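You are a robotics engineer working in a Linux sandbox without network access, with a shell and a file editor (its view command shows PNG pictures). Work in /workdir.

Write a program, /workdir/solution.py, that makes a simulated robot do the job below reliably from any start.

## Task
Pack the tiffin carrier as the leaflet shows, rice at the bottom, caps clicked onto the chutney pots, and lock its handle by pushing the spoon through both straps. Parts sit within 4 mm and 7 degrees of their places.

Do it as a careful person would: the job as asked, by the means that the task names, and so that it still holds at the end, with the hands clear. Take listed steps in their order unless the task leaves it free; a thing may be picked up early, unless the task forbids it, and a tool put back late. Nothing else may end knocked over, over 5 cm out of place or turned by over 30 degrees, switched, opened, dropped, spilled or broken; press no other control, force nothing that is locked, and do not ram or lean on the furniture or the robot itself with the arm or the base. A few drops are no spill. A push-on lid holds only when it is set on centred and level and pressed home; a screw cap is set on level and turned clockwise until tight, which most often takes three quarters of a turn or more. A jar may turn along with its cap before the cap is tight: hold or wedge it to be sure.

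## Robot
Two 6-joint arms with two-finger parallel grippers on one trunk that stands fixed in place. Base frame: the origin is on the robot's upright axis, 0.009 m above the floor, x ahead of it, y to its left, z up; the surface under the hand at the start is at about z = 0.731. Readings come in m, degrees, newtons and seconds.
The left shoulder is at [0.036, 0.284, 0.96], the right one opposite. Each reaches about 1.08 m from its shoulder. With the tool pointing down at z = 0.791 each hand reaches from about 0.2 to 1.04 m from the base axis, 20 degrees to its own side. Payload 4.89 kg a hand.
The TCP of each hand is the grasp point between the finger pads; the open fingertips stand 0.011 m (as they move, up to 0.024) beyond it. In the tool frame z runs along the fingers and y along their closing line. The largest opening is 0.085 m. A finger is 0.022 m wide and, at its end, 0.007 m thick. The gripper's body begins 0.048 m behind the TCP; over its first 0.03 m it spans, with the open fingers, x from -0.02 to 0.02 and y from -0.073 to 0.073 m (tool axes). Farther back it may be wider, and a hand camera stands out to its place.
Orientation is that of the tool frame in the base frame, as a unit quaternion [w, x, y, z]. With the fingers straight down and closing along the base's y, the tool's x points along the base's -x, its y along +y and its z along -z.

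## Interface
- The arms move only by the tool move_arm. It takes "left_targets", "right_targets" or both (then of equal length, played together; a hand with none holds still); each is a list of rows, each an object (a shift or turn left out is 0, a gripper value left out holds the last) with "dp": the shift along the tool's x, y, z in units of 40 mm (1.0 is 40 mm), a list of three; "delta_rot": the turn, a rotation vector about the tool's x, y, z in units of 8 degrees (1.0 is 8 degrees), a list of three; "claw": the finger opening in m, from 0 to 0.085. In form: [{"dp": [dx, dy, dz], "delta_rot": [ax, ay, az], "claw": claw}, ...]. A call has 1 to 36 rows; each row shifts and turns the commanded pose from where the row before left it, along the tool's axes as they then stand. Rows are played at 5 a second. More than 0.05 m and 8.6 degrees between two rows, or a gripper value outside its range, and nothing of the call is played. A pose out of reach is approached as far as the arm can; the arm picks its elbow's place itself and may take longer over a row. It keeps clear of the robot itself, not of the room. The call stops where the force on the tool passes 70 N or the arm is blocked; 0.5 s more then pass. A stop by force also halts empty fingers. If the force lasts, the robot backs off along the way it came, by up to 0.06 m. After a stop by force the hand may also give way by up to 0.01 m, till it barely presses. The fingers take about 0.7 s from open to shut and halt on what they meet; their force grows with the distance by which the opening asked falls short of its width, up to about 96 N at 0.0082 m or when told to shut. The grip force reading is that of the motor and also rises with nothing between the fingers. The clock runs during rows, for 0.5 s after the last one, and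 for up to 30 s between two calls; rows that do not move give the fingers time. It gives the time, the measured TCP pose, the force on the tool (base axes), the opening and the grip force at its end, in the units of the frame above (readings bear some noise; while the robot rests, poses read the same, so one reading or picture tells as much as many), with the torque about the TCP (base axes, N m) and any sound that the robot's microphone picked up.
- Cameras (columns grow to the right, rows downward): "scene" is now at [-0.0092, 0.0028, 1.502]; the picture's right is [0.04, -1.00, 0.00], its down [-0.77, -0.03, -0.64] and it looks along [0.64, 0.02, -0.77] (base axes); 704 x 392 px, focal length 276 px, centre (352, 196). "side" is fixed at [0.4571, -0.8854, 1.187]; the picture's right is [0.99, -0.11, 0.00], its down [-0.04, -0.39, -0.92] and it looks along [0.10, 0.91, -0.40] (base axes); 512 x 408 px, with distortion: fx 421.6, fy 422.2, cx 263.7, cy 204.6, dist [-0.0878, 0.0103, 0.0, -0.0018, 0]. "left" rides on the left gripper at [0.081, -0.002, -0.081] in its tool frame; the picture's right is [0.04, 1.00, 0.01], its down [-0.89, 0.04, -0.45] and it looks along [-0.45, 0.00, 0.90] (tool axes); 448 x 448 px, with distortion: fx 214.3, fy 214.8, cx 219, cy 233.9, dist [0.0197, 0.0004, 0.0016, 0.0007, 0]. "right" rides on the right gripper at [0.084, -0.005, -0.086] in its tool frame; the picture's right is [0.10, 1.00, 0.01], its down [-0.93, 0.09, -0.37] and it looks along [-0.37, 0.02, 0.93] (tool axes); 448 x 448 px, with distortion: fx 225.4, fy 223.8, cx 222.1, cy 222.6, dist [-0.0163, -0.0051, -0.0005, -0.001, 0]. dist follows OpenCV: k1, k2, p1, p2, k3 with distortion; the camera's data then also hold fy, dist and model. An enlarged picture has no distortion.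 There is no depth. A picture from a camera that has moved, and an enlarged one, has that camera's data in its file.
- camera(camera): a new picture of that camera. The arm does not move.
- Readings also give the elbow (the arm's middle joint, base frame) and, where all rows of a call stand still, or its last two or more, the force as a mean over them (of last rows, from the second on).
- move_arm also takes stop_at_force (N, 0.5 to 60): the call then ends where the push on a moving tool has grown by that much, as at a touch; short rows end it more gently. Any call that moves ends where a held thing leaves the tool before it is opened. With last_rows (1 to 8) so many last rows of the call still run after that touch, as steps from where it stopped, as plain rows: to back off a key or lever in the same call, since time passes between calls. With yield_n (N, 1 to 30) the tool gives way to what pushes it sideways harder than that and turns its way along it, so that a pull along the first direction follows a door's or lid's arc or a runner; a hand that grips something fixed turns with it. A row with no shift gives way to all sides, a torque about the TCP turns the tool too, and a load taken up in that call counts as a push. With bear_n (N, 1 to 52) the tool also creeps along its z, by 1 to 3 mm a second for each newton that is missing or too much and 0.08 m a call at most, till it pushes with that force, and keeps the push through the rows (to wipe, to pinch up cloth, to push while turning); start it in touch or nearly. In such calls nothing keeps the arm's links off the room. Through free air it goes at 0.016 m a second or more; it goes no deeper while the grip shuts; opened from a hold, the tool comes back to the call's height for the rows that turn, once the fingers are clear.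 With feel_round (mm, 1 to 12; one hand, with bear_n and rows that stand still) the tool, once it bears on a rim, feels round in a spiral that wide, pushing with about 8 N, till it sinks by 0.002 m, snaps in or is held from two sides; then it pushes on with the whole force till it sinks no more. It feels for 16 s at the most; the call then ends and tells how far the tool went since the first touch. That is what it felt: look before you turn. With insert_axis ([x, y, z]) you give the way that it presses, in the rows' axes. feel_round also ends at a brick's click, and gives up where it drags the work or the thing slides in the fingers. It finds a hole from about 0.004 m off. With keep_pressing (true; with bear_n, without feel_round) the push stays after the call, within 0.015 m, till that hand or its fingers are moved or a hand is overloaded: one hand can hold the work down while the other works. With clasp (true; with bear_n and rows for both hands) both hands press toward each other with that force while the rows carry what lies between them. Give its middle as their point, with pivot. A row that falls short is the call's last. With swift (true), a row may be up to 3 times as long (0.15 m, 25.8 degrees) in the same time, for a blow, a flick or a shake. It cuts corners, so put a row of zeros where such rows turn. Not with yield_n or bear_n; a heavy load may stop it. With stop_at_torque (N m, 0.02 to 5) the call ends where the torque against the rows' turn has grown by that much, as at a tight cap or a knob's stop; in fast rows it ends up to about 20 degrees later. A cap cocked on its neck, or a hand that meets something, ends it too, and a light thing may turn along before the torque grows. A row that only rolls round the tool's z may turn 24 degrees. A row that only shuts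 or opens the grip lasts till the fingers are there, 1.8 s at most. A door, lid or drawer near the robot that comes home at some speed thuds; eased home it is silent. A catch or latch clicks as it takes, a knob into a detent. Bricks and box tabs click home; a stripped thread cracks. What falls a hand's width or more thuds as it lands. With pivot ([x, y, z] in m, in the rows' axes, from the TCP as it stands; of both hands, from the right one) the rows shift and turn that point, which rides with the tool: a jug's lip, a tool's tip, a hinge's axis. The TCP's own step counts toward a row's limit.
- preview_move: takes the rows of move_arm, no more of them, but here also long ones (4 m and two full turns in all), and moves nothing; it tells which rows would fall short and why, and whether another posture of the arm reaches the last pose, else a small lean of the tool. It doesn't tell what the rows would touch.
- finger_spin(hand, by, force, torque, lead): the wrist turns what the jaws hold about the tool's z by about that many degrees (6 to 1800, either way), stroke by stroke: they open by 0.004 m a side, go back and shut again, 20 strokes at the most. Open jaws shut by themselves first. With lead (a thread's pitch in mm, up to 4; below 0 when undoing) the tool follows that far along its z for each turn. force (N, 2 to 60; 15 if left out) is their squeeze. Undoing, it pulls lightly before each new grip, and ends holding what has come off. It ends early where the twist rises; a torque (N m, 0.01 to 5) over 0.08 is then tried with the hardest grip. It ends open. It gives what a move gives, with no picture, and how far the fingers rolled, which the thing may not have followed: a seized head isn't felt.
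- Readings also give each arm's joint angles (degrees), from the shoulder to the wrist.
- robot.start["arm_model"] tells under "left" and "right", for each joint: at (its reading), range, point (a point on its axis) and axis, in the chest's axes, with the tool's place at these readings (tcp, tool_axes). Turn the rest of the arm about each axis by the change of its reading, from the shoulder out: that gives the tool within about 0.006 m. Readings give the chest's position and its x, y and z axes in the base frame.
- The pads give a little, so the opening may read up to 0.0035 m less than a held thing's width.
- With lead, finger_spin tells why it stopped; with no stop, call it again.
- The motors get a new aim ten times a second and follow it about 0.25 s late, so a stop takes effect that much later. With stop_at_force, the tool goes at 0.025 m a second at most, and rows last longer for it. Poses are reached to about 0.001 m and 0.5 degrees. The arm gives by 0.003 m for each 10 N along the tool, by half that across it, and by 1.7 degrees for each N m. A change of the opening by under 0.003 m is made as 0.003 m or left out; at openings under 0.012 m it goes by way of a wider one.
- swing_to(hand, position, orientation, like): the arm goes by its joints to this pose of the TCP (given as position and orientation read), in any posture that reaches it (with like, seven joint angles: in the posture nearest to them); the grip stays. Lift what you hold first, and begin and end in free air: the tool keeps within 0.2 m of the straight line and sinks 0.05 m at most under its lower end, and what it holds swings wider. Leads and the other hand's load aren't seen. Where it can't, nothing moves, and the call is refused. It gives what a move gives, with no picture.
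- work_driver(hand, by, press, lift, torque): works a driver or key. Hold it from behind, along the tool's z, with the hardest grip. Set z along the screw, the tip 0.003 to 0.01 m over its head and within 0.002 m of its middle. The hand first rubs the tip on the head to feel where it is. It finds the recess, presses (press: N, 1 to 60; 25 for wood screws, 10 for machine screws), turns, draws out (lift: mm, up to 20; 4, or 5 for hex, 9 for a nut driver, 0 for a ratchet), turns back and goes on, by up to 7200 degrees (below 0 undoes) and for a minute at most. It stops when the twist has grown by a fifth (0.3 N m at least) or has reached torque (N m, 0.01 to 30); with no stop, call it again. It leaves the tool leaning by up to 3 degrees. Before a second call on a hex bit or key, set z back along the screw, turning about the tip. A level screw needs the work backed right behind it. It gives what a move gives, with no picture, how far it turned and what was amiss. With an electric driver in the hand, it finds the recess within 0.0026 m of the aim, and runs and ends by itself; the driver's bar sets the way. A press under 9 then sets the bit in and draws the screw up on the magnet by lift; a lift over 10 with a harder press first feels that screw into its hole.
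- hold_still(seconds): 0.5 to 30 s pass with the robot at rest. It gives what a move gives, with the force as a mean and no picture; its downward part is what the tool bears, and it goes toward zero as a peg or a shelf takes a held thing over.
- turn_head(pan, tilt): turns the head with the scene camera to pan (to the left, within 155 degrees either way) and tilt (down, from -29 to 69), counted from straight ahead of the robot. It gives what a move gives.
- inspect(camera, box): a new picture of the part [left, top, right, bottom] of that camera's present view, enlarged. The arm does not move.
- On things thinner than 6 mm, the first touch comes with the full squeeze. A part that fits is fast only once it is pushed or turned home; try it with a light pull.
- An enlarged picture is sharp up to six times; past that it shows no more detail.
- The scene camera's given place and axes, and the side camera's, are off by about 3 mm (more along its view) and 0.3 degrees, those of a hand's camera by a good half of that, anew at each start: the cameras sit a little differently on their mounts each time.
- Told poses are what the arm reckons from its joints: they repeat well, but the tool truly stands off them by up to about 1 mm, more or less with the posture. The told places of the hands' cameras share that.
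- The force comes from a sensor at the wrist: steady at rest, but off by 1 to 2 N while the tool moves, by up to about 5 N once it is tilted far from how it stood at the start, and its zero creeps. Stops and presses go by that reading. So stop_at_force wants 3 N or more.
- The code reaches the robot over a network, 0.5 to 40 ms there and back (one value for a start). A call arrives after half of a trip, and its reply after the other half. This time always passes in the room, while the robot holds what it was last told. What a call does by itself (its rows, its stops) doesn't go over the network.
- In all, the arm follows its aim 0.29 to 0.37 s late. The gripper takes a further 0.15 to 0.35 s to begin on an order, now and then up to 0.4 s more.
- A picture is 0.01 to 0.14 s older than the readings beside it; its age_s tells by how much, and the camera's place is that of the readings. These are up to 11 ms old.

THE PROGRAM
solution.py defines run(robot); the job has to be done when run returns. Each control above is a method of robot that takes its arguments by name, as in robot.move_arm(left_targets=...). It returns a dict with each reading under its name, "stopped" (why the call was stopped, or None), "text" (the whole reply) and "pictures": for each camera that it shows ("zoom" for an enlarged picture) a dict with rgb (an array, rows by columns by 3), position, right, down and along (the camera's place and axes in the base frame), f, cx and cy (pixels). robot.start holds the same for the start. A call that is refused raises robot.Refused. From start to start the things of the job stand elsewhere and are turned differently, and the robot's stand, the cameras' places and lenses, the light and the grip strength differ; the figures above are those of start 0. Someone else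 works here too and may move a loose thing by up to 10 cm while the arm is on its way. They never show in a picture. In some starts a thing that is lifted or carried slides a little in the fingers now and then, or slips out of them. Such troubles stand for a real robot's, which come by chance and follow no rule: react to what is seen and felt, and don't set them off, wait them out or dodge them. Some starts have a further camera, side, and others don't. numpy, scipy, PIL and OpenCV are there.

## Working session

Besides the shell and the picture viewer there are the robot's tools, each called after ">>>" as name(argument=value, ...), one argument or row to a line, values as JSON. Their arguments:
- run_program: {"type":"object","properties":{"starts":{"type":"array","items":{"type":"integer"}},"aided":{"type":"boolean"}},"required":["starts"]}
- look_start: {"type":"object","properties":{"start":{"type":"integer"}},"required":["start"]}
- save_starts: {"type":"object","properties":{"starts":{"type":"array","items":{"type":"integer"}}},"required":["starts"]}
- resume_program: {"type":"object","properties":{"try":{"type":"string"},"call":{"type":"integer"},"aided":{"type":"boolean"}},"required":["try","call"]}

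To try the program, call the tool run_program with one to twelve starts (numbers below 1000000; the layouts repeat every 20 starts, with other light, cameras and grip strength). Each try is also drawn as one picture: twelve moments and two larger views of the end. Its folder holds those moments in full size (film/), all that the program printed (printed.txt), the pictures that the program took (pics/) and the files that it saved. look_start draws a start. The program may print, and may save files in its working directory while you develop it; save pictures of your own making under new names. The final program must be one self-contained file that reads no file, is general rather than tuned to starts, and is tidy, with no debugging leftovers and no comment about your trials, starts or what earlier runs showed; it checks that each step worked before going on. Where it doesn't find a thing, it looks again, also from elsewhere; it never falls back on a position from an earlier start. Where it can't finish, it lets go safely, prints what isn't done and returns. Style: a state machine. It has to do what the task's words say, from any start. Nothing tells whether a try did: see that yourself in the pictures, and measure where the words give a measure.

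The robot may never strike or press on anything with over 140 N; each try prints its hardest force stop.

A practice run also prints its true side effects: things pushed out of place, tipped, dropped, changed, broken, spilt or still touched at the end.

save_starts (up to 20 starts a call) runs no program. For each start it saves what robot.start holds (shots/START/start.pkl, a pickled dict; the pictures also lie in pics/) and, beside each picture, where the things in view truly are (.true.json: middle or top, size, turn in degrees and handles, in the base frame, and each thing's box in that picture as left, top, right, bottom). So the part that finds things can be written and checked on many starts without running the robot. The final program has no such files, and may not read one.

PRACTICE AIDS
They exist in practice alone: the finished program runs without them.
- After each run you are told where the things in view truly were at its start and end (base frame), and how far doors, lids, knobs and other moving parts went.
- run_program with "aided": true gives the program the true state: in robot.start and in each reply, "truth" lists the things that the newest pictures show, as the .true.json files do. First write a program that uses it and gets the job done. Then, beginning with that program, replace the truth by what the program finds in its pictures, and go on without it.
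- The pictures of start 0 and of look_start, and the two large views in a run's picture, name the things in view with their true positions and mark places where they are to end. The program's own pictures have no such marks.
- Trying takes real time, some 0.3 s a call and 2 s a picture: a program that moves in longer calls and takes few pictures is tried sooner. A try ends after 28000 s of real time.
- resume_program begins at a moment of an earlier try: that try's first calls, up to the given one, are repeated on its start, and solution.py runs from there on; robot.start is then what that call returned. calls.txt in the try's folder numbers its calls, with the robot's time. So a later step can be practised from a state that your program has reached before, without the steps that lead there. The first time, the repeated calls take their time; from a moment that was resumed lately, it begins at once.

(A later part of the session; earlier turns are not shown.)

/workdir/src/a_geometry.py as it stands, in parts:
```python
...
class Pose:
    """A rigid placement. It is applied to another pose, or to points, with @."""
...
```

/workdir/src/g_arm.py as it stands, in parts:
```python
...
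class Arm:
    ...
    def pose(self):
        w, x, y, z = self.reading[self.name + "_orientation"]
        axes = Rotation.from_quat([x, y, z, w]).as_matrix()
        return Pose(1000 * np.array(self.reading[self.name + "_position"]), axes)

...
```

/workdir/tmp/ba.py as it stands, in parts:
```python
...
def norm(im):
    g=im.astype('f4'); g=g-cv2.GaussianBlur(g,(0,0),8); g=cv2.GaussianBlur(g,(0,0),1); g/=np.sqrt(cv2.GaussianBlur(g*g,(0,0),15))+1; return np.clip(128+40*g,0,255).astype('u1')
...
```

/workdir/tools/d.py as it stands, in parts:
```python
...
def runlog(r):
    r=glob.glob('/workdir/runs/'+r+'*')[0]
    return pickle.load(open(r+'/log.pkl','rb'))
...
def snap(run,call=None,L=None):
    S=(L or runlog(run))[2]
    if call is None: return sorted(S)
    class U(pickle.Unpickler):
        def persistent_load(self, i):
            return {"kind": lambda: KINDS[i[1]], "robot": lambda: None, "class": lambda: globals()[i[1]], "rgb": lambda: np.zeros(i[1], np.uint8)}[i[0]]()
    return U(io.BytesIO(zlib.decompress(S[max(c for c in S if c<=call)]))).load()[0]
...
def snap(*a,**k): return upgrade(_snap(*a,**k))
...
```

```bash
cd /workdir && cat src/f_bench.py src/e_sight.py
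```

```text
# ------------------------------------------------------------------------------------------- what is on the bench

@dataclass(eq=False)
class Part:
    kind: Kind
    pose: Pose
    loose: bool = True
    tries: int = 0
    slips: int = 0
    grasps: tuple = ()      # the tool poses in which it has been taken so far


class Bench:
    """Where the parts are, as last seen. The board's frame is that of the carrier: x to the left, y to the robot."""

    def __init__(self, frame_pose, scale):
        self.board, self.scale = frame_pose, scale
        self.frame = Part(FRAME, frame_pose, loose=False)
        self.parts = [self.frame]
        self.rests = None       # where the spoon lay, once it has been taken

    def anchor(self, frame_pose, scale):
        """Takes a better measurement of the frame, and carries the other parts along."""
        for part in self.parts:
            part.pose = Pose(frame_pose.p + (part.pose.p - self.board.p) * scale / self.scale, part.pose.axes)
        self.board = self.frame.pose = frame_pose
        self.scale = scale

    def loose(self, kind=None):
        return [part for part in self.parts if part.loose and kind in (None, part.kind.proper)]

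    def solid(self, part):
        return part.pose @ (part.kind.solid * (1 if part.kind is LEAFLET else self.scale))

    def obstacles(self, point, radius, but):
        """Points on each thing that stands near a place."""
        solids = [self.solid(part) for part in self.parts if part is not but]
        solids.append(self.board @ (self.scale * BOARD_SOLID))
        if self.rests:
            solids.append(self.rests @ (self.scale * RESTS_SOLID))
        return [points for solid in solids if len(points := solid[apart(solid, point) < radius])]

    @property
    def table(self):
        return self.board.p[2] - BOARD_HEIGHT * self.scale

    @property
    def safe_height(self):
        """Nothing but the leaflet reaches this high."""
        return max(self.solid(part)[:, 2].max() for part in self.parts if part.kind is not LEAFLET) + 16

    def aside(self, point):
        """How far a point lies to the left of the carrier."""
        return (self.board.inverse() @ point)[..., 0]

    def in_carrier(self, point):
        return apart(point, self.frame.pose.p) < TIN_RADIUS * self.scale

    def contents(self, tin):
        return [part for part in self.parts if tin.kind in TINS and part.kind.small
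                and apart(part.pose.p, tin.pose.p) < TIN_RADIUS and 0 < part.pose.p[2] - tin.pose.p[2] < TIN_PITCH]

    def vacant(self, point, part):
        """Whether a part can be at a point: not under the table, and not in the place of what looks like it."""
        likes = [other for other in self.parts if other is not part
                 and (other.kind.proper is part.kind.proper or (part.kind, other.kind) == (IDLI, LID))]
        return point[2] > self.table - 6 and all(apart(other.pose.p, point) > part.kind.radius for other in likes)

    def covered(self, view, point, parts):
        """Whether a view shows a point within the outline of one of the parts."""
        pixel = tuple(map(float, view.pixels(point)))
        outlines = (part.kind.plain.seen(part.pose, self.scale, view.pose.p) for part in parts)
        hulls = [self.solid(part) if part.kind is LEAFLET else outline.points[outline.sense > 0]
                 for part, outline in zip(parts, outlines)]
        return any(cv2.pointPolygonTest(cv2.convexHull(np.float32(view.pixels(hull))), pixel, False) > 0 for hull in hulls)

    def notice(self, sights):
        """Takes in what is new in some (view, middle, extent), and forgets the places that parts have left."""
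        larger = []
        for kind, (count, _, _) in SIGNS.items():
            fixed = [part for part in self.parts if not part.loose]
            count -= sum(part.kind is kind for part in fixed)
            if count == 0 or kind is LEAFLET or kind.lie:
                continue
            finds = [find for view, around, extent in sights for find in recognise(kind, view, around, extent, self.scale)
                     if np.all(np.abs(self.board.inverse() @ find.pose.p) < (570, 340, 100))
                     and not self.covered(view, find.pose.p + UP * kind.level, fixed + larger)]
            seen = []
            for find in sorted(finds, key=lambda find: -find.quality):
                known = [part for part in self.loose(kind) if apart(part.pose.p, find.pose.p) < 24]
                if not known and len(seen) < count:
                    known = [Part(kind, find.pose)]
                    self.parts += known
                seen += [part for part in known if part not in seen]
            gone = [part for part in self.loose(kind) if part not in seen and (len(seen) == count or any(
                np.all(np.abs(part.pose.p - around)[:2] < extent) for _, around, extent in sights))]
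            for part in gone[:max(len(self.loose(kind)) - count, 0)]:
                self.parts.remove(part)
            larger += self.loose(kind)

    def notice_stray(self, kind, sight):
        """Takes in a missing part even where it lies within the outline of another."""
        for find in recognise(kind, *sight, self.scale):
            part = Part(kind, find.pose)
            if not self.loose(kind.proper) and self.vacant(part.pose.p, part):
                self.parts.append(part)

    def free_spots(self, part):
        """Some places on the board with room round them, the best first. The spoon goes back on its rests."""
        spots = self.board @ (self.scale * lattice(span(-300, 300, 15), span(-20, 150, 15), 0))
        others = np.vstack([self.solid(other)[::3] for other in self.parts if other is not part])
        room = np.array([apart(others, spot).min() for spot in spots]) - part.kind.radius * self.scale
        merits = np.minimum(room, 50) + 0.1 * apart(spots, self.board.p) - 0.12 * np.abs(self.aside(spots))
        chosen = []
        for index in np.argsort(-merits):
            if room[index] >= min(room.max(), 5) and all(apart(spots[index], spot) > 70 for spot in chosen):
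                chosen.append(spots[index])
        rests = [self.rests] if part.kind.proper is SPOON and self.rests else []
        return rests + [Pose(spot, self.board.axes) for spot in chosen[:4]]


# --------------------------------------------------------------------------------------- finding and measuring

@dataclass
class Fit:
    """A part's pose and size, and the share of its visible outline that lies on edges in the pictures."""
    pose: Pose
    scale: float
    quality: float
    correction: Pose


# How far from the outline edges are sought, in each round of a fit.
CLOSE_REACHES, REACHES, WIDE_REACHES = (1.2, 1, 0.6), (3, 2, 1, 0.6), (4, 3, 2, 1, 1, 0.6)


def best_of(fits):
    return max(fits, key=attrgetter("quality"), default=None)


def nearest_edges(view, outline, tint, reach):
    """For each outline point: the direction across the edge, the way to the best edge, and that edge's strength."""
    across = unit(np.cross(outline.tangents, view.pose.p - outline.points))
    step = view.pixel_size(outline.points.mean(axis=0))
    count = max(2, int(reach / step) + 1)
    offsets = np.arange(-count - 2, count + 3)
    line = outline.points[:, None] + across[:, None] * (offsets * step)[:, None]
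    profile = sum(view.sample(view.tones, line + outline.tangents[:, None] * step * k) for k in (-1.5, 0, 1.5)) / 3
    fall = (profile[:, :-2] - profile[:, 2:]) / 2
    sense = outline.sense[:, None]
    strength = np.where(sense, sense * (fall @ tint), np.sqrt((fall ** 2).mean(axis=2)))
    before, here, after = strength[:, :-2], strength[:, 1:-1], strength[:, 2:]
    merit = np.where((here >= before) & (here > after), here, 0) * np.exp(-0.5 * (offsets[2:-2] / count) ** 2)
    best = np.arange(len(merit)), merit.argmax(axis=1)
    fraction = 0.5 * (after - before)[best] / np.maximum((2 * here - before - after)[best], 1e-6)
    return across, (offsets[2:-2][best[1]] + np.clip(fraction, -0.5, 0.5)) * step, here[best] * (merit[best] > 0)


def fit(kind, views, guess, scale, slack, reaches=REACHES, pivot=None):
    """Lays a part's outline onto the edges in the views.

    The slack says how far each unknown may be off: shift and turn in the pivot's axes, then, where given, the
    scale, and shift and turn of the camera on its mount.
    """
    pivot, views = pivot or guess, [copy(view) for view in views]
    slack = np.r_[slack, np.zeros(13 - len(slack))]
    found, gone = Fit(guess, scale, 0.0, Pose()), np.zeros(13)
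    for reach in reaches:
        middle = (found.pose @ guess.inverse() @ pivot).p
        slopes, errors, strengths = [], [], []
        for view in views:
            whole = kind.seen(found.pose, found.scale, view.pose.p)
            outline = whole[view.shows(whole.points)]
            if len(outline.points) < 8:
                continue
            across, error, strength = nearest_edges(view, outline, kind.tint, reach)
            levers, rays = outline.points - middle, outline.points - view.pose.p
            slopes.append(np.c_[across @ pivot.axes, np.radians(np.cross(levers, across)) @ pivot.axes,
                                np.sum((outline.points - found.pose.p) * across, axis=1),
                                -across @ view.pose.axes, -np.radians(np.cross(rays, across)) @ view.pose.axes])
            errors.append(error)
            strengths.append(strength)
        if not slopes:
            return Fit(guess, scale, 0.0, Pose())
        slopes, errors = np.vstack(slopes) * slack, np.concatenate(errors)
        trust = np.clip(np.concatenate(strengths) / 4 - 0.25, 0, 1)
        change = np.zeros(13)
        for spread in np.geomspace(reach, max(reach / 4, 0.2), 8):
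            weighted = slopes.T * 2 * trust / (1 + ((errors - slopes @ change) / spread) ** 2) ** 2
            change = np.linalg.solve(weighted @ slopes + np.eye(13), weighted @ errors - gone)
        gone += change
        borne = np.exp(-2 * (errors - slopes @ change) ** 2) * (trust > 0.1)
        quality = borne.sum() / max(len(borne), 0.4 * len(whole.points))
        change *= slack
        about = Pose(middle, pivot.axes)
        pose = about @ turn(*change[3:6]).moved(change[:3]) @ about.inverse() @ found.pose
        nudge = turn(*change[10:]).moved(change[7:10])
        for view in views:
            view.pose = view.pose @ nudge
        found = Fit(pose, found.scale * (1 + change[6]), quality, found.correction @ nudge)
    return found


def refit(kind, views, guesses, scale, slack):
    """The best fit from several guesses. A fit has to be the better the further it lies from the first guess."""
    def merit(found):
        change = guesses[0].inverse() @ found.pose
        return found.quality - 0.02 * (np.linalg.norm(change.p) + abs(change.yaw))
    close = fit(kind, views, guesses[0], scale, slack, CLOSE_REACHES)
    return max([close] + [fit(kind, views, guess, scale, slack) for guess in guesses], key=merit)


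def spot(kind, view, around, extent, scale, yaws=(0,), cell=1.5, most=1):
    """Slides a part's outline over the level plane round a pose; gives the best (score, pose) pairs."""
    margin = int(1.3 * kind.radius * scale / cell) + 3
    xs, ys = (cell * np.arange(-int(half / cell) - margin, int(half / cell) + margin + 1) for half in extent)
    middle = around.p + UP * kind.level * scale
    plane = (middle + lattice(xs, ys, 0)).reshape(len(xs), len(ys), 3)
    blur = 0.4 * cell / view.pixel_size(middle)
    plan = view.sample(cv2.GaussianBlur(view.tones @ np.float32(kind.tint), (0, 0), blur), plane)
    rise = np.tensordot((1, 1j), np.gradient(cv2.GaussianBlur(plan, (0, 0), 0.7)), 1)
    rise *= view.shows(plane) / np.hypot(np.abs(rise), 4)
    scores = []
    for yaw in yaws:
        outline = kind.seen(around @ turn(z=yaw), scale, view.pose.p)
        outline = outline[outline.sense == outline.sense.max()]
        power = 1 if outline.sense[0] else 2    # squaring a direction drops its sign
        rays = outline.points - view.pose.p
        inward = unit(np.cross(outline.tangents, rays)[:, :2])
        cells = (view.pose.p + rays * (middle - view.pose.p)[2] / rays[:, 2:] - middle)[:, :2] / cell
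        cells = np.rint(cells - outline.sense[0] * inward / 2).astype(int) + margin
        stencil = np.zeros((2 * margin + 1,) * 2, complex)
        np.add.at(stencil, tuple(np.clip(cells, 0, 2 * margin).T), (inward @ (1, 1j)) ** power / len(rays))
        scores.append(sum(cv2.matchTemplate(np.float32(half(rise ** power)), np.float32(half(stencil)), cv2.TM_CCORR)
                          for half in (np.real, np.imag)))
    best, turned = np.max(scores, axis=0), np.argmax(scores, axis=0)
    peaks = np.argwhere(best == cv2.dilate(best, np.ones((int(20 / cell) | 1,) * 2)))
    peaks = peaks[np.argsort(-best[tuple(peaks.T)])[:most]]
    return [(float(best[i, j]), around.moved((xs[i + margin], ys[j + margin], 0)) @ turn(z=yaws[turned[i, j]]))
            for i, j in peaks]


def support(kind, views, scale, pose):
    """How well a part's outline at a pose is borne out by the views, from 0 to 1."""
    borne = [np.zeros(1)]
    for view in views:
        outline = kind.seen(pose, scale, view.pose.p)
        _, error, strength = nearest_edges(view, outline, kind.tint, 1.2)
        borne.append((np.clip(strength / 6, 0, 1) * np.exp(-error ** 2))[view.shows(outline.points)])
    return np.concatenate(borne).mean()


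def triangulate(kind, views, guess, scale, extent, height_known=False):
    """Spots a part near a guess in each view and puts it where the lines of sight meet."""
    guess, lift = guess.levelled(), UP * kind.level * scale
    yaws = range(-6, 7) if len(kind.yaws) > 1 else (0,)
    weights = np.diag([1e-3, 1e-3, 1e3 if height_known else 1e-3])
    total = weights @ (guess.p + lift)
    for view in views:
        _, pose = spot(kind.plain, view, guess, (extent, extent), scale, yaws, 1.0)[0]
        ray = unit(pose.p + lift - view.pose.p)
        weights += np.eye(3) - np.outer(ray, ray)
        total += view.pose.p - ray * (ray @ view.pose.p)
    return Pose(np.linalg.solve(weights, total) - lift, pose.axes)


def measure_mount(views, tin, scale):
    """Fits the size of a tin, and how the camera sits on the hand, to views from all round that tin."""
    slack, reaches = (8, 8, 8, 0, 0, 0, 0.03, 2, 2, 2, 0.2, 0.2, 0.2), (6, 4, 3, 2, 1, 0.6, 0.6)
    return best_of(fit(ANY_TIN, views, triangulate(ANY_TIN, views, tin, size, 30), size, slack, reaches)
                   for size in scale * span(0.95, 1.05, 0.026))


def measure(kind, views, guess, scale, extent=25, twist=90, seated=False):
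    """The pose of a part near a guess.

    It counts as level, and if it should be seated as at the height guessed, unless the views clearly say otherwise.
    """
    fits, spin = [], 3 * bool(kind.period)
    for height_known in (True, False) if seated else (False,):
        pose = triangulate(kind, views, guess, scale, extent, height_known)
        if kind in TINS:
            turned = (pose @ turn(z=yaw) for yaw in span(-twist, twist, 1.5))
            pose = max(turned, key=partial(support, kind, views, scale))
        guesses, rise = ([guess, pose], 0.2) if height_known else ([pose], 5)
        fits.append(refit(kind, views, guesses, scale, (5, 5, rise, 0, 0, spin)))
    lowest = guess.p[2] - 3 if seated else -np.inf
    if fits[-1].pose.p[2] < lowest:
        fits, pose = fits[:1], fits[0].pose
    best = fits[-1] if fits[-1].quality > fits[0].quality + 0.1 else fits[0]
    if kind in (FRAME, LADDU):
        return best
    middle = shift(z=kind.level * scale)
    starts = [pose @ middle @ turn(*lean) for lean in (circle(20, 0, 4) if kind.small else [(0, 0)])]
    slack = 5, 5, 5, 15 * (kind.proper is not SPOON), 15, spin     # the spoon is too narrow to show a roll
    tilted = best_of(fit(kind, views, start @ middle.inverse(), scale, slack, WIDE_REACHES, start) for start in starts)
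    margin = 0.06 + 0.07 * kind.small + 0.07 * seated
    return tilted if tilted.quality > best_of(fits).quality + margin and tilted.pose.p[2] > lowest else best


def measure_held(kind, views, tool, held, scale, hands):
    """The pose of a part in the fingers, where it may have slid or turned between the pads."""
    sought = kind.light_or_dark if kind in TINS else kind.on_any_ground
    slides = [shift(x=5), shift(x=-5), shift(z=5), shift(z=-5)]
    slides += [turn(y=angle) for angle in (6, -6, 14, -14) if kind not in (IDLI, LADDU)]
    slid, doubt = [PADS @ slide @ PADS.inverse() @ held for slide in slides], 0.12
    if kind in TINS:    # a tin slides along its wall, and sags only if one hand holds it
        slid = [held.raised(z) @ turn(z=yaw) for z, yaw in product((0, 5), (0, 3, -3, 6, -6, 9, -9))][1:]
        axes, slack, doubt = tool.axes, (1, 0.1 * hands ** 2, 2, 1.5 if hands == 1 else 0.2, 1.5, 2), 0.03
    elif kind.small:    # one view tells little about its distance
        axes, slack = views[0].pose.axes, (1.5, 1.5, 0.25, 1.5 * (kind in (POT, CAP)))
    else:
        axes, slack = (tool @ held).axes, (1, 1, 0.1 if kind.proper is SPOON else 1, 1.5, 1.5, 2 * bool(kind.period))
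    fits, merits = [], []
    for pose, reaches in [(held, CLOSE_REACHES)] + [(pose, WIDE_REACHES) for pose in [held] + slid]:
        start = tool @ pose
        found = fit(sought, views, start, scale, slack, reaches, Pose(tool @ PADS.p, axes))
        fits.append(found)
        merits.append(found.quality - doubt * (np.linalg.norm(found.pose.p - start.p) / 4 + (pose is not held)))
    return fits[np.argmax(merits)]


def sight_spoon(view, handle, spoon, scale):
    """The spoon as seen from the side. The view is laid onto the handle first, so that its errors cancel."""
    found = best_of(fit(SEATED_HANDLE, [view], pose, scale, (3, 3, 0, 0, 0, 1))
                    for _, pose in spot(SEATED_HANDLE, view, handle, (22, 22), scale, cell=1.0, most=4))
    if found.quality < 0.45:
        return Fit(spoon, scale, 0.0, Pose())
    view.pose = handle @ found.pose.inverse() @ view.pose
    bowl, kind = shift(x=BOWL_AT * scale), SPOON.on_any_ground
    guesses = [spoon @ bowl @ turn(y=pitch).raised(z) @ bowl.inverse()
               for z, pitch in product(span(-6, 6, 1.6), span(-8, 8, 0.7))]
    guesses.sort(key=partial(support, kind, [view], scale), reverse=True)
    return best_of(refit(kind, [view], [guess @ shift(x) for x in (0, 4, -4)], scale, (3, 0, 3, 0, 2))
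                   for guess in guesses[:6])


@dataclass
class Look:
    """A part's face in a picture: its colour, how much brighter it is than its surroundings, and how broken up."""
    warmth: float
    green: float
    contrast: float
    roughness: float


def look_of(kind, view, pose, scale):
    rings = np.array([circle(kind.radius * share, kind.level, 48) for share in (0.2, 0.4, 0.5, 0.6, 1.25)])
    tones = view.sample(view.tones, pose @ (scale * rings))
    light = tones[:4].mean(axis=2)
    red, green, blue = np.moveaxis(tones[:4], 2, 0) / light
    return Look(np.median(red - blue), np.percentile(green - np.maximum(red, blue), 75),
                light.mean() / np.median(tones[4]), 10 * np.abs(np.diff(light[2:], 2)).mean() / light.mean())


# How many parts there are of each kind, the least score of their outline, and their look. The larger come first.
SIGNS = {
    LEAFLET: (1, 0.60, lambda look: True),
    FRAME: (1, 0.70, lambda look: look.roughness < 0.3),
    LID: (1, 0.72, lambda look: look.roughness < 0.17),
    RICE_TIN: (1, 0.45, lambda look: look.warmth > 0.22 and look.roughness > 0.3),
    GREEN_TIN: (1, 0.45, lambda look: look.green > 0.075),
    QUARTERED_TIN: (1, 0.45, lambda look: look.warmth <= 0.22 and look.green <= 0.075 and look.roughness >= 0.17),
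    SPOON: (1, 0.75, lambda look: True),
    HANDLE: (1, 0.65, lambda look: True),
    TOPPLED_HANDLE: (1, 0.58, lambda look: True),
    CAP: (2, 0.35, lambda look: look.warmth < -0.15),
    POT: (2, 0.50, lambda look: look.warmth > 0.15 and look.green < -0.07),
    LADDU: (2, 0.60, lambda look: look.warmth > 0.3),
    IDLI: (4, 0.33, lambda look: abs(look.warmth) <= 0.15 and look.contrast > 1.3 and look.roughness < 0.25),
}


def mistaken(kind, views, found):
    """Whether an open tin was taken for the lid, whose outline it has."""
    return kind is LID and all(look_of(LID, view, found.pose, found.scale).roughness > 0.5 for view in views)


def as_it_lies(kind, views, pose, bench):
    """The kind of a part, or its fallen form: that shows by its height, or by whether its hollow side is up."""
    board, scale = bench.board.p[2], bench.scale
    if kind.proper is CAP:
        return UPTURNED_CAP if support(CAP_HOLLOW, views, scale, pose) > 0.25 else CAP
    if kind in (HANDLE, UPTURNED_HANDLE):
        return UPTURNED_HANDLE if 35 < pose.p[2] - board < 70 else HANDLE
    if kind.proper is SPOON:
        off_its_rests = (pose @ (BOWL_AT, 0, 0))[2] < board + 6
        if (off_its_rests or bench.rests) and support(SPOON_HOLLOW, views, scale, pose) < 0.12:
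            return UPTURNED_SPOON
        return FLAT_SPOON if off_its_rests else SPOON
    return kind


def recognise(kind, view, around, extent, scale):
    """A fit for all that looks like a part of a kind, on the level plane round a point."""
    count, least, suits = SIGNS[kind]
    cell = 4 if kind is LEAFLET else 2.5 if len(kind.yaws) > 1 else 1.5
    for score, pose in spot(kind.plain, view, Pose(around), extent, scale, kind.yaws, cell, 4 * count):
        if score > least and suits(look_of(kind, view, pose, scale)):
            found = fit(kind.plain, [view], pose, scale, (4, 4, 0, 0, 0, 3 * bool(kind.plain.period), 0.03))
            found.quality = (score + found.quality) / 2
            if found.quality > least:
                yield found
```

```bash
cd /workdir && cat src/a_geometry.py src/c_view.py; cat tools/build.sh tmp/rs.sh tools/resume.sh tmp/only.py tools/c.sh; cat tools/ed.py; cat tmp/z9.py; cat tmp/z8.py
```

```text
"""Packs the tiffin carrier as its leaflet shows and locks the handle with the spoon.

Lengths are in millimetres and angles in degrees, in the robot's base frame. A part's own frame has its origin in
the middle of its foot, z up, and x along its straps, lugs or length. Sizes are nominal: the cameras measure the
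one factor by which the set at hand differs from them.
"""
from copy import copy
from dataclasses import dataclass, field, replace
from enum import Enum, auto
from functools import lru_cache, partial
from itertools import cycle, product
from operator import attrgetter

import cv2
import numpy as np
from scipy.spatial.transform import Rotation


class Trouble(Exception):
    """A step did not go as it should."""


# ---------------------------------------------------------------------------------------------------- geometry

UP = np.array([0.0, 0.0, 1.0])


class Pose:
    """A rigid placement. It is applied to another pose, or to points, with @."""

    def __init__(self, p=(0, 0, 0), axes=np.eye(3)):
        self.p = np.array(p, float)
        self.axes = np.array(axes, float)

    def __matmul__(self, other):
        if isinstance(other, Pose):
            return Pose(self.p + self.axes @ other.p, self.axes @ other.axes)
        return np.asarray(other) @ self.axes.T + self.p

    def inverse(self):
        return Pose(-self.p @ self.axes, self.axes.T)

    def moved(self, step):
        return Pose(self.p + step, self.axes)

    def raised(self, height):
        return self.moved(UP * height)

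    def scaled(self, factor):
        return Pose(factor * self.p, self.axes)

    def levelled(self):
        return Pose(self.p, turn(z=self.yaw).axes)

    @property
    def yaw(self):
        """The turn about the upright that remains once the tilt is taken out."""
        a = self.axes
        return np.degrees(np.arctan2(a[1, 0] - a[0, 1], a[0, 0] + a[1, 1]))

    @property
    def tilt(self):
        return np.degrees(np.arccos(np.clip(self.axes[2, 2], -1, 1)))

    @property
    def rotation(self):
        return Rotation.from_matrix(self.axes).as_rotvec(degrees=True)


def shift(x=0.0, y=0.0, z=0.0):
    return Pose((x, y, z))


def turn(x=0.0, y=0.0, z=0.0):
    return Pose(axes=cv2.Rodrigues(np.radians([x, y, z]))[0])


def down(yaw=0.0, pitch=0.0):
    """The tool pointing down, turned about the upright and then leant about its closing line."""
    return turn(z=yaw) @ turn(y=180 + pitch)


def unit(vectors):
    return vectors / (np.linalg.norm(vectors, axis=-1, keepdims=True) + 1e-12)


def wrap(angle, period=360):
    return (angle + period / 2) % period - period / 2


def apart(a, b):
    """The distance of two points as seen from above."""
    return np.linalg.norm((np.asarray(a) - b)[..., :2], axis=-1)


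def span(low, high, spacing=6.0):
    return np.linspace(low, high, int((high - low) / spacing) + 2)


def circle(radius, z, count):
    angles = np.linspace(0, 2 * np.pi, count, endpoint=False)
    return np.c_[radius * np.cos(angles), radius * np.sin(angles), np.full(count, z)]


def lattice(xs, ys, zs):
    return np.stack(np.meshgrid(xs, ys, zs, indexing="ij"), -1).reshape(-1, 3).astype(float)


# ---------------------------------------------------------------------------------------------------- pictures

def camera_pose(picture):
    axes = np.array([picture["right"], picture["down"], picture["along"]]).T
    return Pose(1000 * np.array(picture["position"]), Rotation.from_matrix(axes).as_matrix())


class View:
    """An undistorted picture, where it was taken from, and the hand that may hide some of it."""

    def __init__(self, picture, correction, tool=None, opening=None):
        self.rgb = picture["rgb"]
        self.tones = cv2.GaussianBlur(16 * np.sqrt(self.rgb.astype(np.float32) + 8), (0, 0), 0.8)
        self.pose = camera_pose(picture) @ correction
        self.focal = picture["f"]
        self.middle = np.array([picture["cx"], picture["cy"]]) - 0.5
        self.hidden = np.zeros(self.rgb.shape[:2], np.uint8)
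        for box in gripper_boxes(opening)[:17] if tool else ():
            corners = self.pixels(tool @ lattice(*(box + (-1, 1))))
            cv2.fillConvexPoly(self.hidden, cv2.convexHull(np.clip(corners, -3e4, 3e4).astype(np.int32)), 1)

    def pixels(self, points):
        local = self.pose.inverse() @ points
        return self.focal * local[..., :2] / np.maximum(local[..., 2:], 1) + self.middle

    def sample(self, image, points):
        """The image's values at a two-dimensional array of points."""
        where = self.pixels(points).astype(np.float32)
        return cv2.remap(image, where, None, cv2.INTER_LINEAR, borderMode=cv2.BORDER_REPLICATE)

    def pixel_size(self, point):
        return max((self.pose.inverse() @ point)[2], 30) / self.focal

    def shows(self, points):
        """Which points lie in the picture and not behind the fingers."""
        where = self.pixels(points)
        inside = np.all((where > 3) & (where < np.array(self.rgb.shape[1::-1]) - 4), axis=-1)
        where = (where * inside[..., None]).astype(int)
        return inside & (self.hidden[where[..., 1], where[..., 0]] == 0)


class Camera:
    """Takes enlarged pictures of a place. It rides on a hand or stands still."""

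    def __init__(self, robot, name, carrier=Pose()):
        self.robot, self.name = robot, name
        self.lens = robot.camera(camera=name)["pictures"][name]
        self.mount = carrier.inverse() @ camera_pose(self.lens)
        self.correction = Pose()

    def view(self, point, radius, tool=None, opening=None):
        x, y, depth = ((tool or Pose()) @ self.mount @ self.correction).inverse() @ point
        size = np.array(self.lens["rgb"].shape[1::-1])
        half = size * np.clip(self.lens["f"] * radius / depth / size.min(), 1 / 12, 1 / 2)
        middle = self.lens["f"] * np.array([x, y]) / depth + (self.lens["cx"], self.lens["cy"])
        middle = np.clip(middle, half, size - half)
        box = [int(round(edge)) for edge in np.r_[middle - half, middle + half]]
        return View(self.robot.inspect(camera=self.name, box=box)["pictures"]["zoom"], self.correction, tool, opening)
#!/bin/bash
# tools/build.sh [dev]
cd /workdir; cat src/*.py > solution.py
[ "$1" = dev ] && cat dev/log.py >> solution.py
python -c "import ast;ast.parse(open('/workdir/solution.py').read())" && python -c "import solution" && wc -l solution.py
cd /workdir; tools/resume.sh 035_start104:626 032_start62:608 035_start103:406 035_start102:529 035_start101:536 035_start100:383 035_start103:696 035_start108:530 tmp/only.py | tr '\n' ' '
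#!/bin/bash
# tools/resume.sh RUN:CALL ... [extra.py] : dev build that goes on from those snapshots (told apart by the robot's time)
cd /workdir; tools/build.sh dev; python - "$@" <<'PY'
import pickle,base64,sys
R={}; extra=''
for a in sys.argv[1:]:
    if ':' not in a: extra=open(a).read(); continue
    r,c=a.split(':'); S=pickle.load(open('runs/%s/log.pkl'%r,'rb'))[2]
    t=[float(l.split()[1]) for l in open('runs/%s/calls.txt'%r) if l.split()[0]==c][0]
    R[t]=base64.b64encode(S[int(c)]); print(a,t)
open('solution.py','a').write('\nRESUME=%r\n'%R+extra)
PY

_ch = Packer.choose
_pr = Packer.run
def _run_some(self, state=State.SURVEY):
    k = self.part.kind.proper
    last = [s for s in STEPS if s.kind is k and s.name not in self.packed and s.base in self.packed][:1]
    STEPS[:] = [s for s in STEPS if s.name in self.packed] + last
    self.troubles = 6
    return _pr(self, state)
Packer.run = _run_some
#!/bin/bash
# tools/c.sh RUN a b : compact trace
awk -v a=$2 -v b=$3 '$1>=a && $1<=b' /workdir/runs/$1/trace.txt | sed "s/  */ /g; s/{'stop_at_force': \(.\)}/s\1/; s/yaw 0.0 //; s/yaw - //; s/tilt 0.0 //" | grep -v -E "${4:-NOTHING}" | cut -c1-150
def sub(f,*pairs):
    import glob
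    f=glob.glob('/workdir/src/'+f+'*')[0] if '/' not in f else f
    s=open(f).read()
    for a,b in zip(pairs[::2],pairs[1::2]):
        assert s.count(a)==1,(s.count(a),a)
        s=s.replace(a,b)
    open(f,'w').write(s)
def block(f,start,end,new):
    import glob
    f=glob.glob('/workdir/src/'+f+'*')[0] if '/' not in f else f
    s=open(f).read(); assert s.count(start)==1,(s.count(start),start)
    i=s.index(start); j=s.index(end,i+1) if end else len(s)
    open(f,'w').write(s[:i]+new+s[j:])
import sys; sys.path.insert(0,'/workdir/tools')
from d import *
run,h,a,b=sys.argv[1],sys.argv[2],int(sys.argv[3]),int(sys.argv[4])
L=runlog(run); c=max(k for k in L[2] if k<=a); P=snap(run,c,L); arm=[x for x in P.arms if x.name==h][0]; C=arm.row_axes
for i in range(c+1,b+1):
    n,kw,q=L[0][i]
    if h+'_targets' not in kw: continue
    for row in kw[h+'_targets']: C=C@turn(*8*np.array(row.get('delta_rot',(0,0,0)))).axes
    arm.reading=q
    print(i,len(kw[h+'_targets']),'claw' in row or 'dp' not in row,Pose(axes=C.T@arm.pose.axes).rotation.round(1),q[h+'_force'],q[h+'_torque'],(q['stopped'] or '')[:32],(q['stopped'] or '')[-60:])
import sys; sys.path.insert(0,'/workdir/tools')
from d import *
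D=[]
for r in sorted(glob.glob('/workdir/runs/03[2459]_*')+glob.glob('/workdir/runs/04[01]_*')):
    r=r[14:]; L=runlog(r); bad=[]
    for c in sorted(L[2]):
        P=snap(r,c,L)
        for a in P.arms:
            e=np.linalg.norm(Pose(axes=a.row_axes.T@a.pose.axes).rotation)
            if e>1.2: bad.append((c,a.name[0],round(float(e),1)))
    if bad: print(r,'AXES',bad[0],len(bad))
    ms=[n for n,F in enumerate(L[1]) if F['who']=='measure_spoon']; es=[]
    for n in ms[:4]:
        F=L[1][n]; t=truth_near(F,SPOON,Pose(*F['pose']))
        if not t: continue
        i=F['views'][0][0]; es.append(round(float((Pose(*F['pose'])@(0,0,500*t['size'][2]))[2]-1000*t['centre'][2]),1))
        D.append(dict(run=r,n=n,pic=L[0][i][2]['pictures']['zoom'],F=F,t=t))
    if ms: print(r[:3],r[9:],len(ms),es,end=' | ')
pickle.dump(D,open('/workdir/tmp/z8.pkl','wb'))
```

```bash
cd /workdir && cat dev/log.py tools/d.py tools/t.py; ls runs | tail -20
```

```text
# ---- development wrapper (never part of the final file)
import pickle, time, traceback, sys
LOG, FITS, TRACE = [], [], []
np.set_printoptions(precision=1, suppress=True, linewidth=200)
TRUTH = {}
NAMES = {"rice tin": "rice", "quartered tin": "quartered", "green tin": "green", "pot": "chutney", "straps": "frame", "tin": " tin"}


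KINDS = {k.name: k for k in list(globals().values())[::-1] if isinstance(k, Kind)} | {n: k for n, k in list(globals().items()) if isinstance(k, Kind)}
def kname(k): return [n for n, o in KINDS.items() if o.lie is k.lie][0] if k.lie else k.name


def say(*a):
    TRACE.append("%4d " % (len(LOG) - 1) + " ".join(str(x) for x in a))


def slim(reply):
    out = dict(reply)
    out["pictures"] = {k: dict(p, rgb=cv2.imencode(".jpg", p["rgb"][..., ::-1], [1, 97, cv2.IMWRITE_JPEG_SAMPLING_FACTOR, cv2.IMWRITE_JPEG_SAMPLING_FACTOR_444])[1]) for k, p in reply.get("pictures", {}).items()}
    return out


class Tap:
    def __init__(self, robot):
        self._robot, self.start, self.Refused = robot, robot.start, robot.Refused
        LOG.append(("start", {}, slim(robot.start)))

    def __getattr__(self, name):
        def call(**kw):
            try:
                reply = getattr(self._robot, name)(**kw)
            except self.Refused as e:
                LOG.append((name, kw, {"refused": str(e)})); say("REFUSED", e)
                raise
            LOG.append((name, kw, slim(reply)))
            if reply.get("pictures"): TRUTH["now"] = reply.get("truth") or []
            if name == "move_arm":
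              for h in [h for h in ("left", "right") if h + "_targets" in kw]:
                rows = kw[h + "_targets"]
                extra = [l[:110] for l in reply["text"].split("\n") if "heard" in l or "reach" in l]
                if len([k for k in kw if "targets" in k]) == 2 or reply["stopped"] or extra or "dp" not in rows[0] or "stop_at_force" in kw and len(rows) < 36:
                    say("   ", h[0], {k: v for k, v in kw.items() if "targets" not in k} or "", "claw %.1f" % (1000 * rows[0]["claw"]) if "claw" in rows[0] else "", 1000 * np.array(reply[h + "_position"]), "F", reply[h + "_force"], "w %.1f g %.1f" % (1000 * reply[h + "_gripper_width"], reply[h + "_grip_force"]),
                        ("TOUCH" if "as much as was asked" in reply["stopped"] else reply["stopped"][:200]) if reply["stopped"] else "", extra or "")
            return reply
        return call


def versus(kind, pose, scale):
    ts = [t for t in TRUTH.get("now", []) if NAMES.get(kind.name, kind.name) in t["name"] and t["size"][0] < .26]
    if not ts: return ""
    t = min(ts, key=lambda t: np.linalg.norm(1000 * np.array(t["centre"]) - pose @ (0, 0, 500 * t["size"][2])))
    d = pose @ (0, 0, 500 * t["size"][2]) - 1000 * np.array(t["centre"])
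    return "| err %s yaw %s tilt* %s" % (d, "%.1f" % wrap(pose.yaw - t["yaw"], 180) if kind.period else "-", t["tilt"])


_vi = View.__init__
def _view_init(self, picture, correction, tool=None, opening=None):
    _vi(self, picture, correction, tool, opening)
    self.info = (len(LOG) - 1, (correction.p, correction.axes), tool and (tool.p, tool.axes), opening)
View.__init__ = _view_init


def _spy(f):
    def g(kind, views, guess, scale, *a, **k):
        r = f(kind, views, guess, scale, *a, **k)
        who = sys._getframe(1).f_code.co_name
        if hasattr(Packer, who):
            FITS.append(dict(who=who, kind=kname(kind), views=[v.info for v in views], guess=(guess.p, guess.axes), pose=(r.pose.p, r.pose.axes), scale=r.scale, quality=r.quality, truth=TRUTH.get("now")))
            say("  #%d" % (len(FITS) - 1), who, kname(kind), "q %.2f" % r.quality, r.pose.p, "d", r.pose.p - guess.p, "yaw %.1f tilt %.1f" % (r.pose.yaw, r.pose.tilt), "s %.4f" % r.scale if r.scale != scale else "", versus(kind, r.pose, scale))
        return r
    return g
fit, measure = _spy(fit), _spy(measure)
_mm = measure_mount
def measure_mount(views, tin, scale):
    def calibrate(): return _spy(lambda *a: _mm(views, tin, scale))(ANY_TIN, views, tin, scale)
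    return calibrate()
_rf = refit
def refit(kind, views, guesses, scale, slack):
    def remeasure(): return _spy(lambda *a: _rf(kind, views, guesses, scale, slack))(kind, views, guesses[0], scale)
    return remeasure()
_mh = measure_held
def measure_held(kind, views, tool, held, scale, hands):
    def measure_load(): return _spy(lambda *a: _mh(kind, views, tool, held, scale, hands))(kind, views, tool @ held, scale)
    return measure_load()

_ss = sight_spoon
def sight_spoon(view, handle, spoon, scale):
    def measure_spoon(): return _spy(lambda *a: _ss(view, handle, spoon, scale))(SPOON, [view], spoon, scale)
    before = view.pose
    r = measure_spoon(); c = before.inverse() @ view.pose
    FITS[-1]["views"] = [(view.info[0], (c.p, c.axes), None, None)]; FITS[-1]["handle"] = (handle.p, handle.axes)
    e = handle.inverse() @ r.pose
    say("      rel tip", e @ (-99 * scale, 0, 0) / scale, "neck", e @ (58 * scale, 0, 0) / scale)
    return r


import io, base64, zlib
SNAPS = {}
def freeze(packer, name):
    class P(pickle.Pickler):
        def persistent_id(self, o):
            if isinstance(o, Kind): return ("kind", kname(o))
            if isinstance(o, Tap): return ("robot", 0)
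            if isinstance(o, type) and globals().get(o.__name__) is o: return ("class", o.__name__)
            if isinstance(o, np.ndarray) and o.ndim == 3 and o.dtype == np.uint8: return ("rgb", o.shape)
    b = io.BytesIO(); P(b, 1 + 1).dump((packer, name)); return zlib.compress(b.getvalue())
def thaw(blob, robot):
    class U(pickle.Unpickler):
        def persistent_load(self, i):
            return {"kind": lambda: KINDS[i[1]], "robot": lambda: robot, "class": lambda: globals()[i[1]], "rgb": lambda: np.zeros(i[1], np.uint8)}[i[0]]()
    return U(io.BytesIO(zlib.decompress(blob))).load()
RESUME = None


def _state(name):
    f = getattr(Packer, name)
    def g(self):
        t = time.process_time()
        if name in ("choose", "take", "hand_over", "aim", "place", "thread", "set_aside", "check", "press", "recover"): SNAPS[len(LOG) - 1] = freeze(self, name)
        if name != "choose": say(name.upper(), self.step and self.step.name, self.arm.name if name in ("take", "look") else "")
        try:
            return f(self)
        except Trouble as e:
            say("!! TROUBLE", e); raise
        finally:
            if name in ("plan", "aim") and self.visit:
                g_ = self.visit.goal
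                say("    cost %.2f" % self.visit.cost, g_.p, "yaw %.0f pitch %.1f roll %.1f" % ((g_ @ turn(y=180)).yaw, np.degrees(np.arcsin(g_.axes[2, 0])), np.degrees(np.arcsin(g_.axes[2, 1]))), "way", self.visit.way, "cpu %.1f" % (time.process_time() - t))
            if name in ("survey", "search") and self.bench: say("    parts", len(self.bench.loose()))
    setattr(Packer, name, g)
for _s in State: _state(_s.name.lower())

_run = run


def run(robot):
    t0 = time.time()
    try:
        if RESUME:
            packer, name = thaw(base64.b64decode(RESUME[min(RESUME, key=lambda t: abs(t - robot.start["time_s"]))]), Tap(robot))
            for a in packer.arms:
                if not hasattr(a, 'helpers'): a.helpers = {}; a.wrist = -UP * a.hand_length
                if not hasattr(a, 'margin'): a.margin = 0.
            packer.arms[1].other, packer.arms[0].other = packer.arms
            if not hasattr(packer.bench, 'rests'): packer.bench.rests = next((p.home for p in packer.bench.parts + [packer.part] if p.kind is SPOON), None)
            packer.run(State[name.upper()])
        else:
            _run(Tap(robot))
    except Exception:
        say(traceback.format_exc()); print(traceback.format_exc()[-600:])
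    finally:
        pickle.dump((LOG, FITS, SNAPS), open("log.pkl", "wb"))
        open("trace.txt", "w").write("\n".join(TRACE) + "\n")
        print("real %.0f s, cpu %.0f s, calls %d" % (time.time() - t0, time.process_time(), len(LOG)))
import sys,pickle,glob,fnmatch,json,types
import numpy as np,cv2
np.set_printoptions(precision=2,suppress=True,linewidth=200)
for _f in sorted(glob.glob('/workdir/src/*.py')): exec(compile(open(_f).read(),_f,'exec'))
def data(run):
    return pickle.load(open(run+'/data.pkl','rb'))
def mkview(e,corr=Pose()):
    return View(e['pic'],corr,e['tool'] and Pose(*e['tool']),e['opening'])
def sheet(ims,cols,out='/workdir/tmp/a.png',k=1):
    if k!=1: ims=[cv2.resize(i,None,fx=k,fy=k,interpolation=cv2.INTER_AREA) for i in ims]
    rows=[ims[i:i+cols] for i in range(0,len(ims),cols)]
    W=max(sum(i.shape[1] for i in r) for r in rows); Hh=sum(max(i.shape[0] for i in r) for r in rows)
    M=np.zeros((Hh,W,3),np.uint8); y=0
    for r in rows:
        x=0
        for i in r: M[y:y+i.shape[0],x:x+i.shape[1]]=i if i.ndim==3 else i[...,None]; x+=i.shape[1]
        y+=max(i.shape[0] for i in r)
    cv2.imwrite(out,M[...,::-1])
def label(im,t):
    im=np.ascontiguousarray(im).copy(); cv2.putText(im,str(t),(3,16),0,0.55,(255,255,0),1); return im
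def kind_of(name):
    for k,K in (('rice','RICE_TIN'),('quartered','QUARTERED_TIN'),('green','GREEN_TIN'),('frame','FRAME'),('idli','IDLI'),('chutney','POT'),('cap','CAP'),('laddu','LADDU'),('lid','LID'),('handle','HANDLE'),('spoon','SPOON')):
        if k in name: return globals()[K]
def tpose(t): return turn(z=t.get('yaw',0)).moved(1000*np.array(t['centre'])-(0,0,500*t['size'][2]))
def draw(v,kind,pose,scale,k=1,col=(0,255,0),im=None):
    im=cv2.resize(v.rgb,None,fx=k,fy=k,interpolation=cv2.INTER_CUBIC) if im is None else im
    o=kind.seen(pose,scale,v.pose.p); vis=v.shows(o.points)
    for u,s in zip((v.pixels(o.points)+.5)*k-.5,vis):
        if abs(u).max()<5000: cv2.circle(im,(int(round(u[0])),int(round(u[1]))),1,col if s else (255,0,0),-1)
    return im
RUNS=sorted(glob.glob('/workdir/runs/01[67]_*'),key=lambda r:r[-1])
def things_of(D):
    out={}
    for e in D:
        for t in e['truth'] or []:
            if t['size'][0]<.25: out[t['name'],tuple(np.round(t['centre'],2))]=t
    return list(out.values())
CAL=pickle.load(open('/workdir/tmp/cal.pkl','rb'))
def cview(r,e): return mkview(e,Pose(*CAL[r[-1],e['cam']][:2]) if e['cam']!='scene' else Pose())
CAL0=pickle.load(open('/workdir/tmp/cal0.pkl','rb'))
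def old(run):
    return {e['tag']:e for e in pickle.load(open('/workdir/runs/%s_start0/log.pkl'%run,'rb'))}
def oview(e):
    c=CAL0.get(e['cam'],np.zeros(6)); corr=turn(*np.degrees(c[3:6])).moved(1000*c[:3])
    return View(e['pic'],corr,otool(e) if e['cam']==e['hand'] else None,min(85,1000*e['w']))
def otool(e): return Pose(1000*e['p'],e['R'])

def runlog(r):
    r=glob.glob('/workdir/runs/'+r+'*')[0]
    return pickle.load(open(r+'/log.pkl','rb'))
def lview(LOG,info):
    i,corr,tool,opening=info
    p=dict(LOG[i][2]['pictures']['zoom']); p['rgb']=cv2.imdecode(p['rgb'],1)[...,::-1].copy()
    return View(p,Pose(*corr),tool and Pose(*tool),opening)
KINDS={k.name:k for k in list(globals().values())[::-1] if isinstance(k,Kind)}|{n:k for n,k in list(globals().items()) if isinstance(k,Kind)}
def fviews(L,n):
    f=L[1][n]; return KINDS[f['kind']],[lview(L[0],i) for i in f['views']],Pose(*f['guess']),Pose(*f['pose']),f['scale']
def truth_near(F,kind,p):
    ts=[t for t in F['truth'] or [] if kind_of(t['name']) is kind and t['size'][0]<.26]
    return min(ts,key=lambda t:np.linalg.norm(1000*np.array(t['centre'])-p.p),default=None)
def supportfn(kind,v,pose,s,reach=1.2):
    o=kind.seen(pose,s,v.pose.p); o=o[v.shows(o.points)]
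    a,e,st=nearest_edges(v,o,kind.tint,reach); ok=st>2
    n=a@pose.axes; n*=np.sign(np.sum(n*(pose.inverse()@o.points-UP*kind.level*s),1))[:,None]
    return np.degrees(np.arcsin(n[ok,2])),(e*np.sum(n*(a@pose.axes),1))[ok]/s
def binned(x,y,edges):
    x,y=np.concatenate(x),np.concatenate(y)
    return ' '.join('%d:%.2f'%((a+b)/2,np.median(y[(x>=a)&(x<b)])) for a,b in zip(edges,edges[1:]) if ((x>=a)&(x<b)).sum()>8)
import io,zlib
def snap(run,call=None,L=None):
    S=(L or runlog(run))[2]
    if call is None: return sorted(S)
    class U(pickle.Unpickler):
        def persistent_load(self, i):
            return {"kind": lambda: KINDS[i[1]], "robot": lambda: None, "class": lambda: globals()[i[1]], "rgb": lambda: np.zeros(i[1], np.uint8)}[i[0]]()
    return U(io.BytesIO(zlib.decompress(S[max(c for c in S if c<=call)]))).load()[0]
def upgrade(P):
    for a in getattr(P,"arms",()):
        if not hasattr(a,'helpers'): a.helpers={}; a.wrist=-UP*a.hand_length
        if not hasattr(a,'margin'): a.margin=0.
    if hasattr(P,'arms'):
        P.arms[1].other,P.arms[0].other=P.arms
        if P.bench and not hasattr(P.bench,'rests'): P.bench.rests=next((p.home for p in P.bench.parts+[P.part] if p and p.kind is SPOON),None)
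    return P
_snap=snap
def snap(*a,**k): return upgrade(_snap(*a,**k))
def desc(g_): return "%s yaw %.0f pitch %.0f roll %.0f" % (g_.p.round(),(g_ @ turn(y=180)).yaw, np.degrees(np.arcsin(g_.axes[2, 0])), np.degrees(np.arcsin(g_.axes[2, 1])))
# python tools/t.py RUN [a b] : compact trace;  without range: troubles with context
import sys,glob,re
for r in sorted(glob.glob('/workdir/runs/'+sys.argv[1]+('*' if '_' not in sys.argv[1] else ''))):
    T=[re.sub(r' +',' ',l).replace("{'stop_at_force': 4}",'feel').replace('[ ','[').replace(' ]',']').replace(' yaw - ',' ').strip()[:230] for l in open(r+'/trace.txt')]
    print('==',r[14:])
    if len(sys.argv)>3:
        for l in T:
            if not l.split()[0].isdigit() or int(sys.argv[2])<=int(l.split()[0])<=int(sys.argv[3]): print(l)
    else:
        n=int(sys.argv[2]) if len(sys.argv)>2 else 2
        keep=set()
        for i,l in enumerate(T):
            if 'TROUBLE' in l or 'Traceback' in l or 'REFUSED' in l:
                keep|=set(range(i-n,i+1)); keep.add(max(j for j in range(i) if re.match(r'\d+ [A-Z]{3}',T[j])))
        for i in sorted(keep): print(T[i])
034_start89
035_start100
035_start101
035_start102
035_start103
035_start104
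035_start105
035_start106
035_start107
035_start108
035_start109
036_start120
036_start127
037_start103
038_start103
039_start62
040_start62
041_start104
042_start102
043_start101
```

```bash
cd /workdir && python - <<'E'
import sys; sys.path.insert(0,'/workdir/tools')
from d import *
for run in ('034_start61','034_start65','035_start104'):
    L=runlog(run)
    out=[]
    for c in sorted(L[2]):
        P=snap(run,c,L)
        out.append((c,[round(float(np.linalg.norm(Pose(axes=a.row_axes.T@a.pose.axes).rotation)),1) for a in P.arms]))
    print(run,out[:26])
E
```

```text
034_start61 [(55, [0.3, 0.3]), (61, [0.3, 0.3]), (74, [0.7, 0.2]), (79, [0.6, 0.3]), (93, [0.2, 0.3]), (97, [0.2, 0.2]), (102, [0.2, 0.3]), (115, [0.4, 0.9]), (120, [0.6, 0.8]), (135, [0.2, 2.0]), (139, [0.3, 2.0]), (143, [0.3, 2.0]), (153, [0.3, 2.0]), (158, [0.2, 2.0]), (168, [0.1, 2.0]), (172, [0.2, 2.0]), (176, [0.2, 2.0]), (179, [0.1, 2.0]), (181, [0.1, 2.0]), (187, [0.2, 1.6]), (199, [0.2, 1.7]), (205, [0.2, 1.7]), (215, [0.2, 1.9]), (219, [0.2, 1.8]), (225, [0.3, 1.9]), (237, [0.4, 1.9])]
034_start65 [(55, [0.3, 0.1]), (59, [0.3, 0.1]), (72, [0.5, 0.2]), (77, [1.4, 1.2]), (91, [0.2, 2.2]), (95, [0.2, 2.4]), (102, [0.3, 2.3]), (116, [0.6, 2.5]), (121, [1.0, 2.6]), (137, [1.8, 2.3]), (141, [1.8, 2.5]), (148, [1.9, 2.3]), (161, [1.8, 2.3]), (167, [1.9, 2.3]), (177, [1.5, 2.3]), (182, [1.7, 2.3]), (187, [1.7, 2.3]), (191, [1.8, 2.3]), (194, [1.8, 2.3]), (199, [1.8, 2.3]), (211, [2.0, 2.3]), (217, [1.9, 2.3]), (227, [1.8, 2.3]), (232, [1.7, 2.3]), (237, [1.9, 2.3]), (249, [1.9, 2.3])]
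035_start104 [(55, [0.3, 0.3]), (60, [0.1, 0.3]), (73, [0.3, 0.3]), (78, [0.6, 0.6]), (92, [0.3, 0.2]), (96, [0.2, 0.2]), (101, [0.2, 0.2]), (114, [0.9, 0.2]), (119, [0.9, 0.3]), (139, [0.3, 0.1]), (143, [0.3, 0.1]), (149, [0.1, 0.3]), (162, [1.0, 0.1]), (167, [1.4, 1.2]), (202, [6.5, 0.2]), (206, [6.5, 0.4]), (210, [6.5, 0.2]), (220, [6.5, 0.3]), (223, [6.5, 0.0]), (228, [6.5, 0.0]), (232, [6.5, 0.2]), (242, [6.5, 0.2]), (247, [6.5, 0.4]), (257, [6.5, 0.0]), (261, [6.5, 0.2]), (265, [6.5, 0.1])]
```

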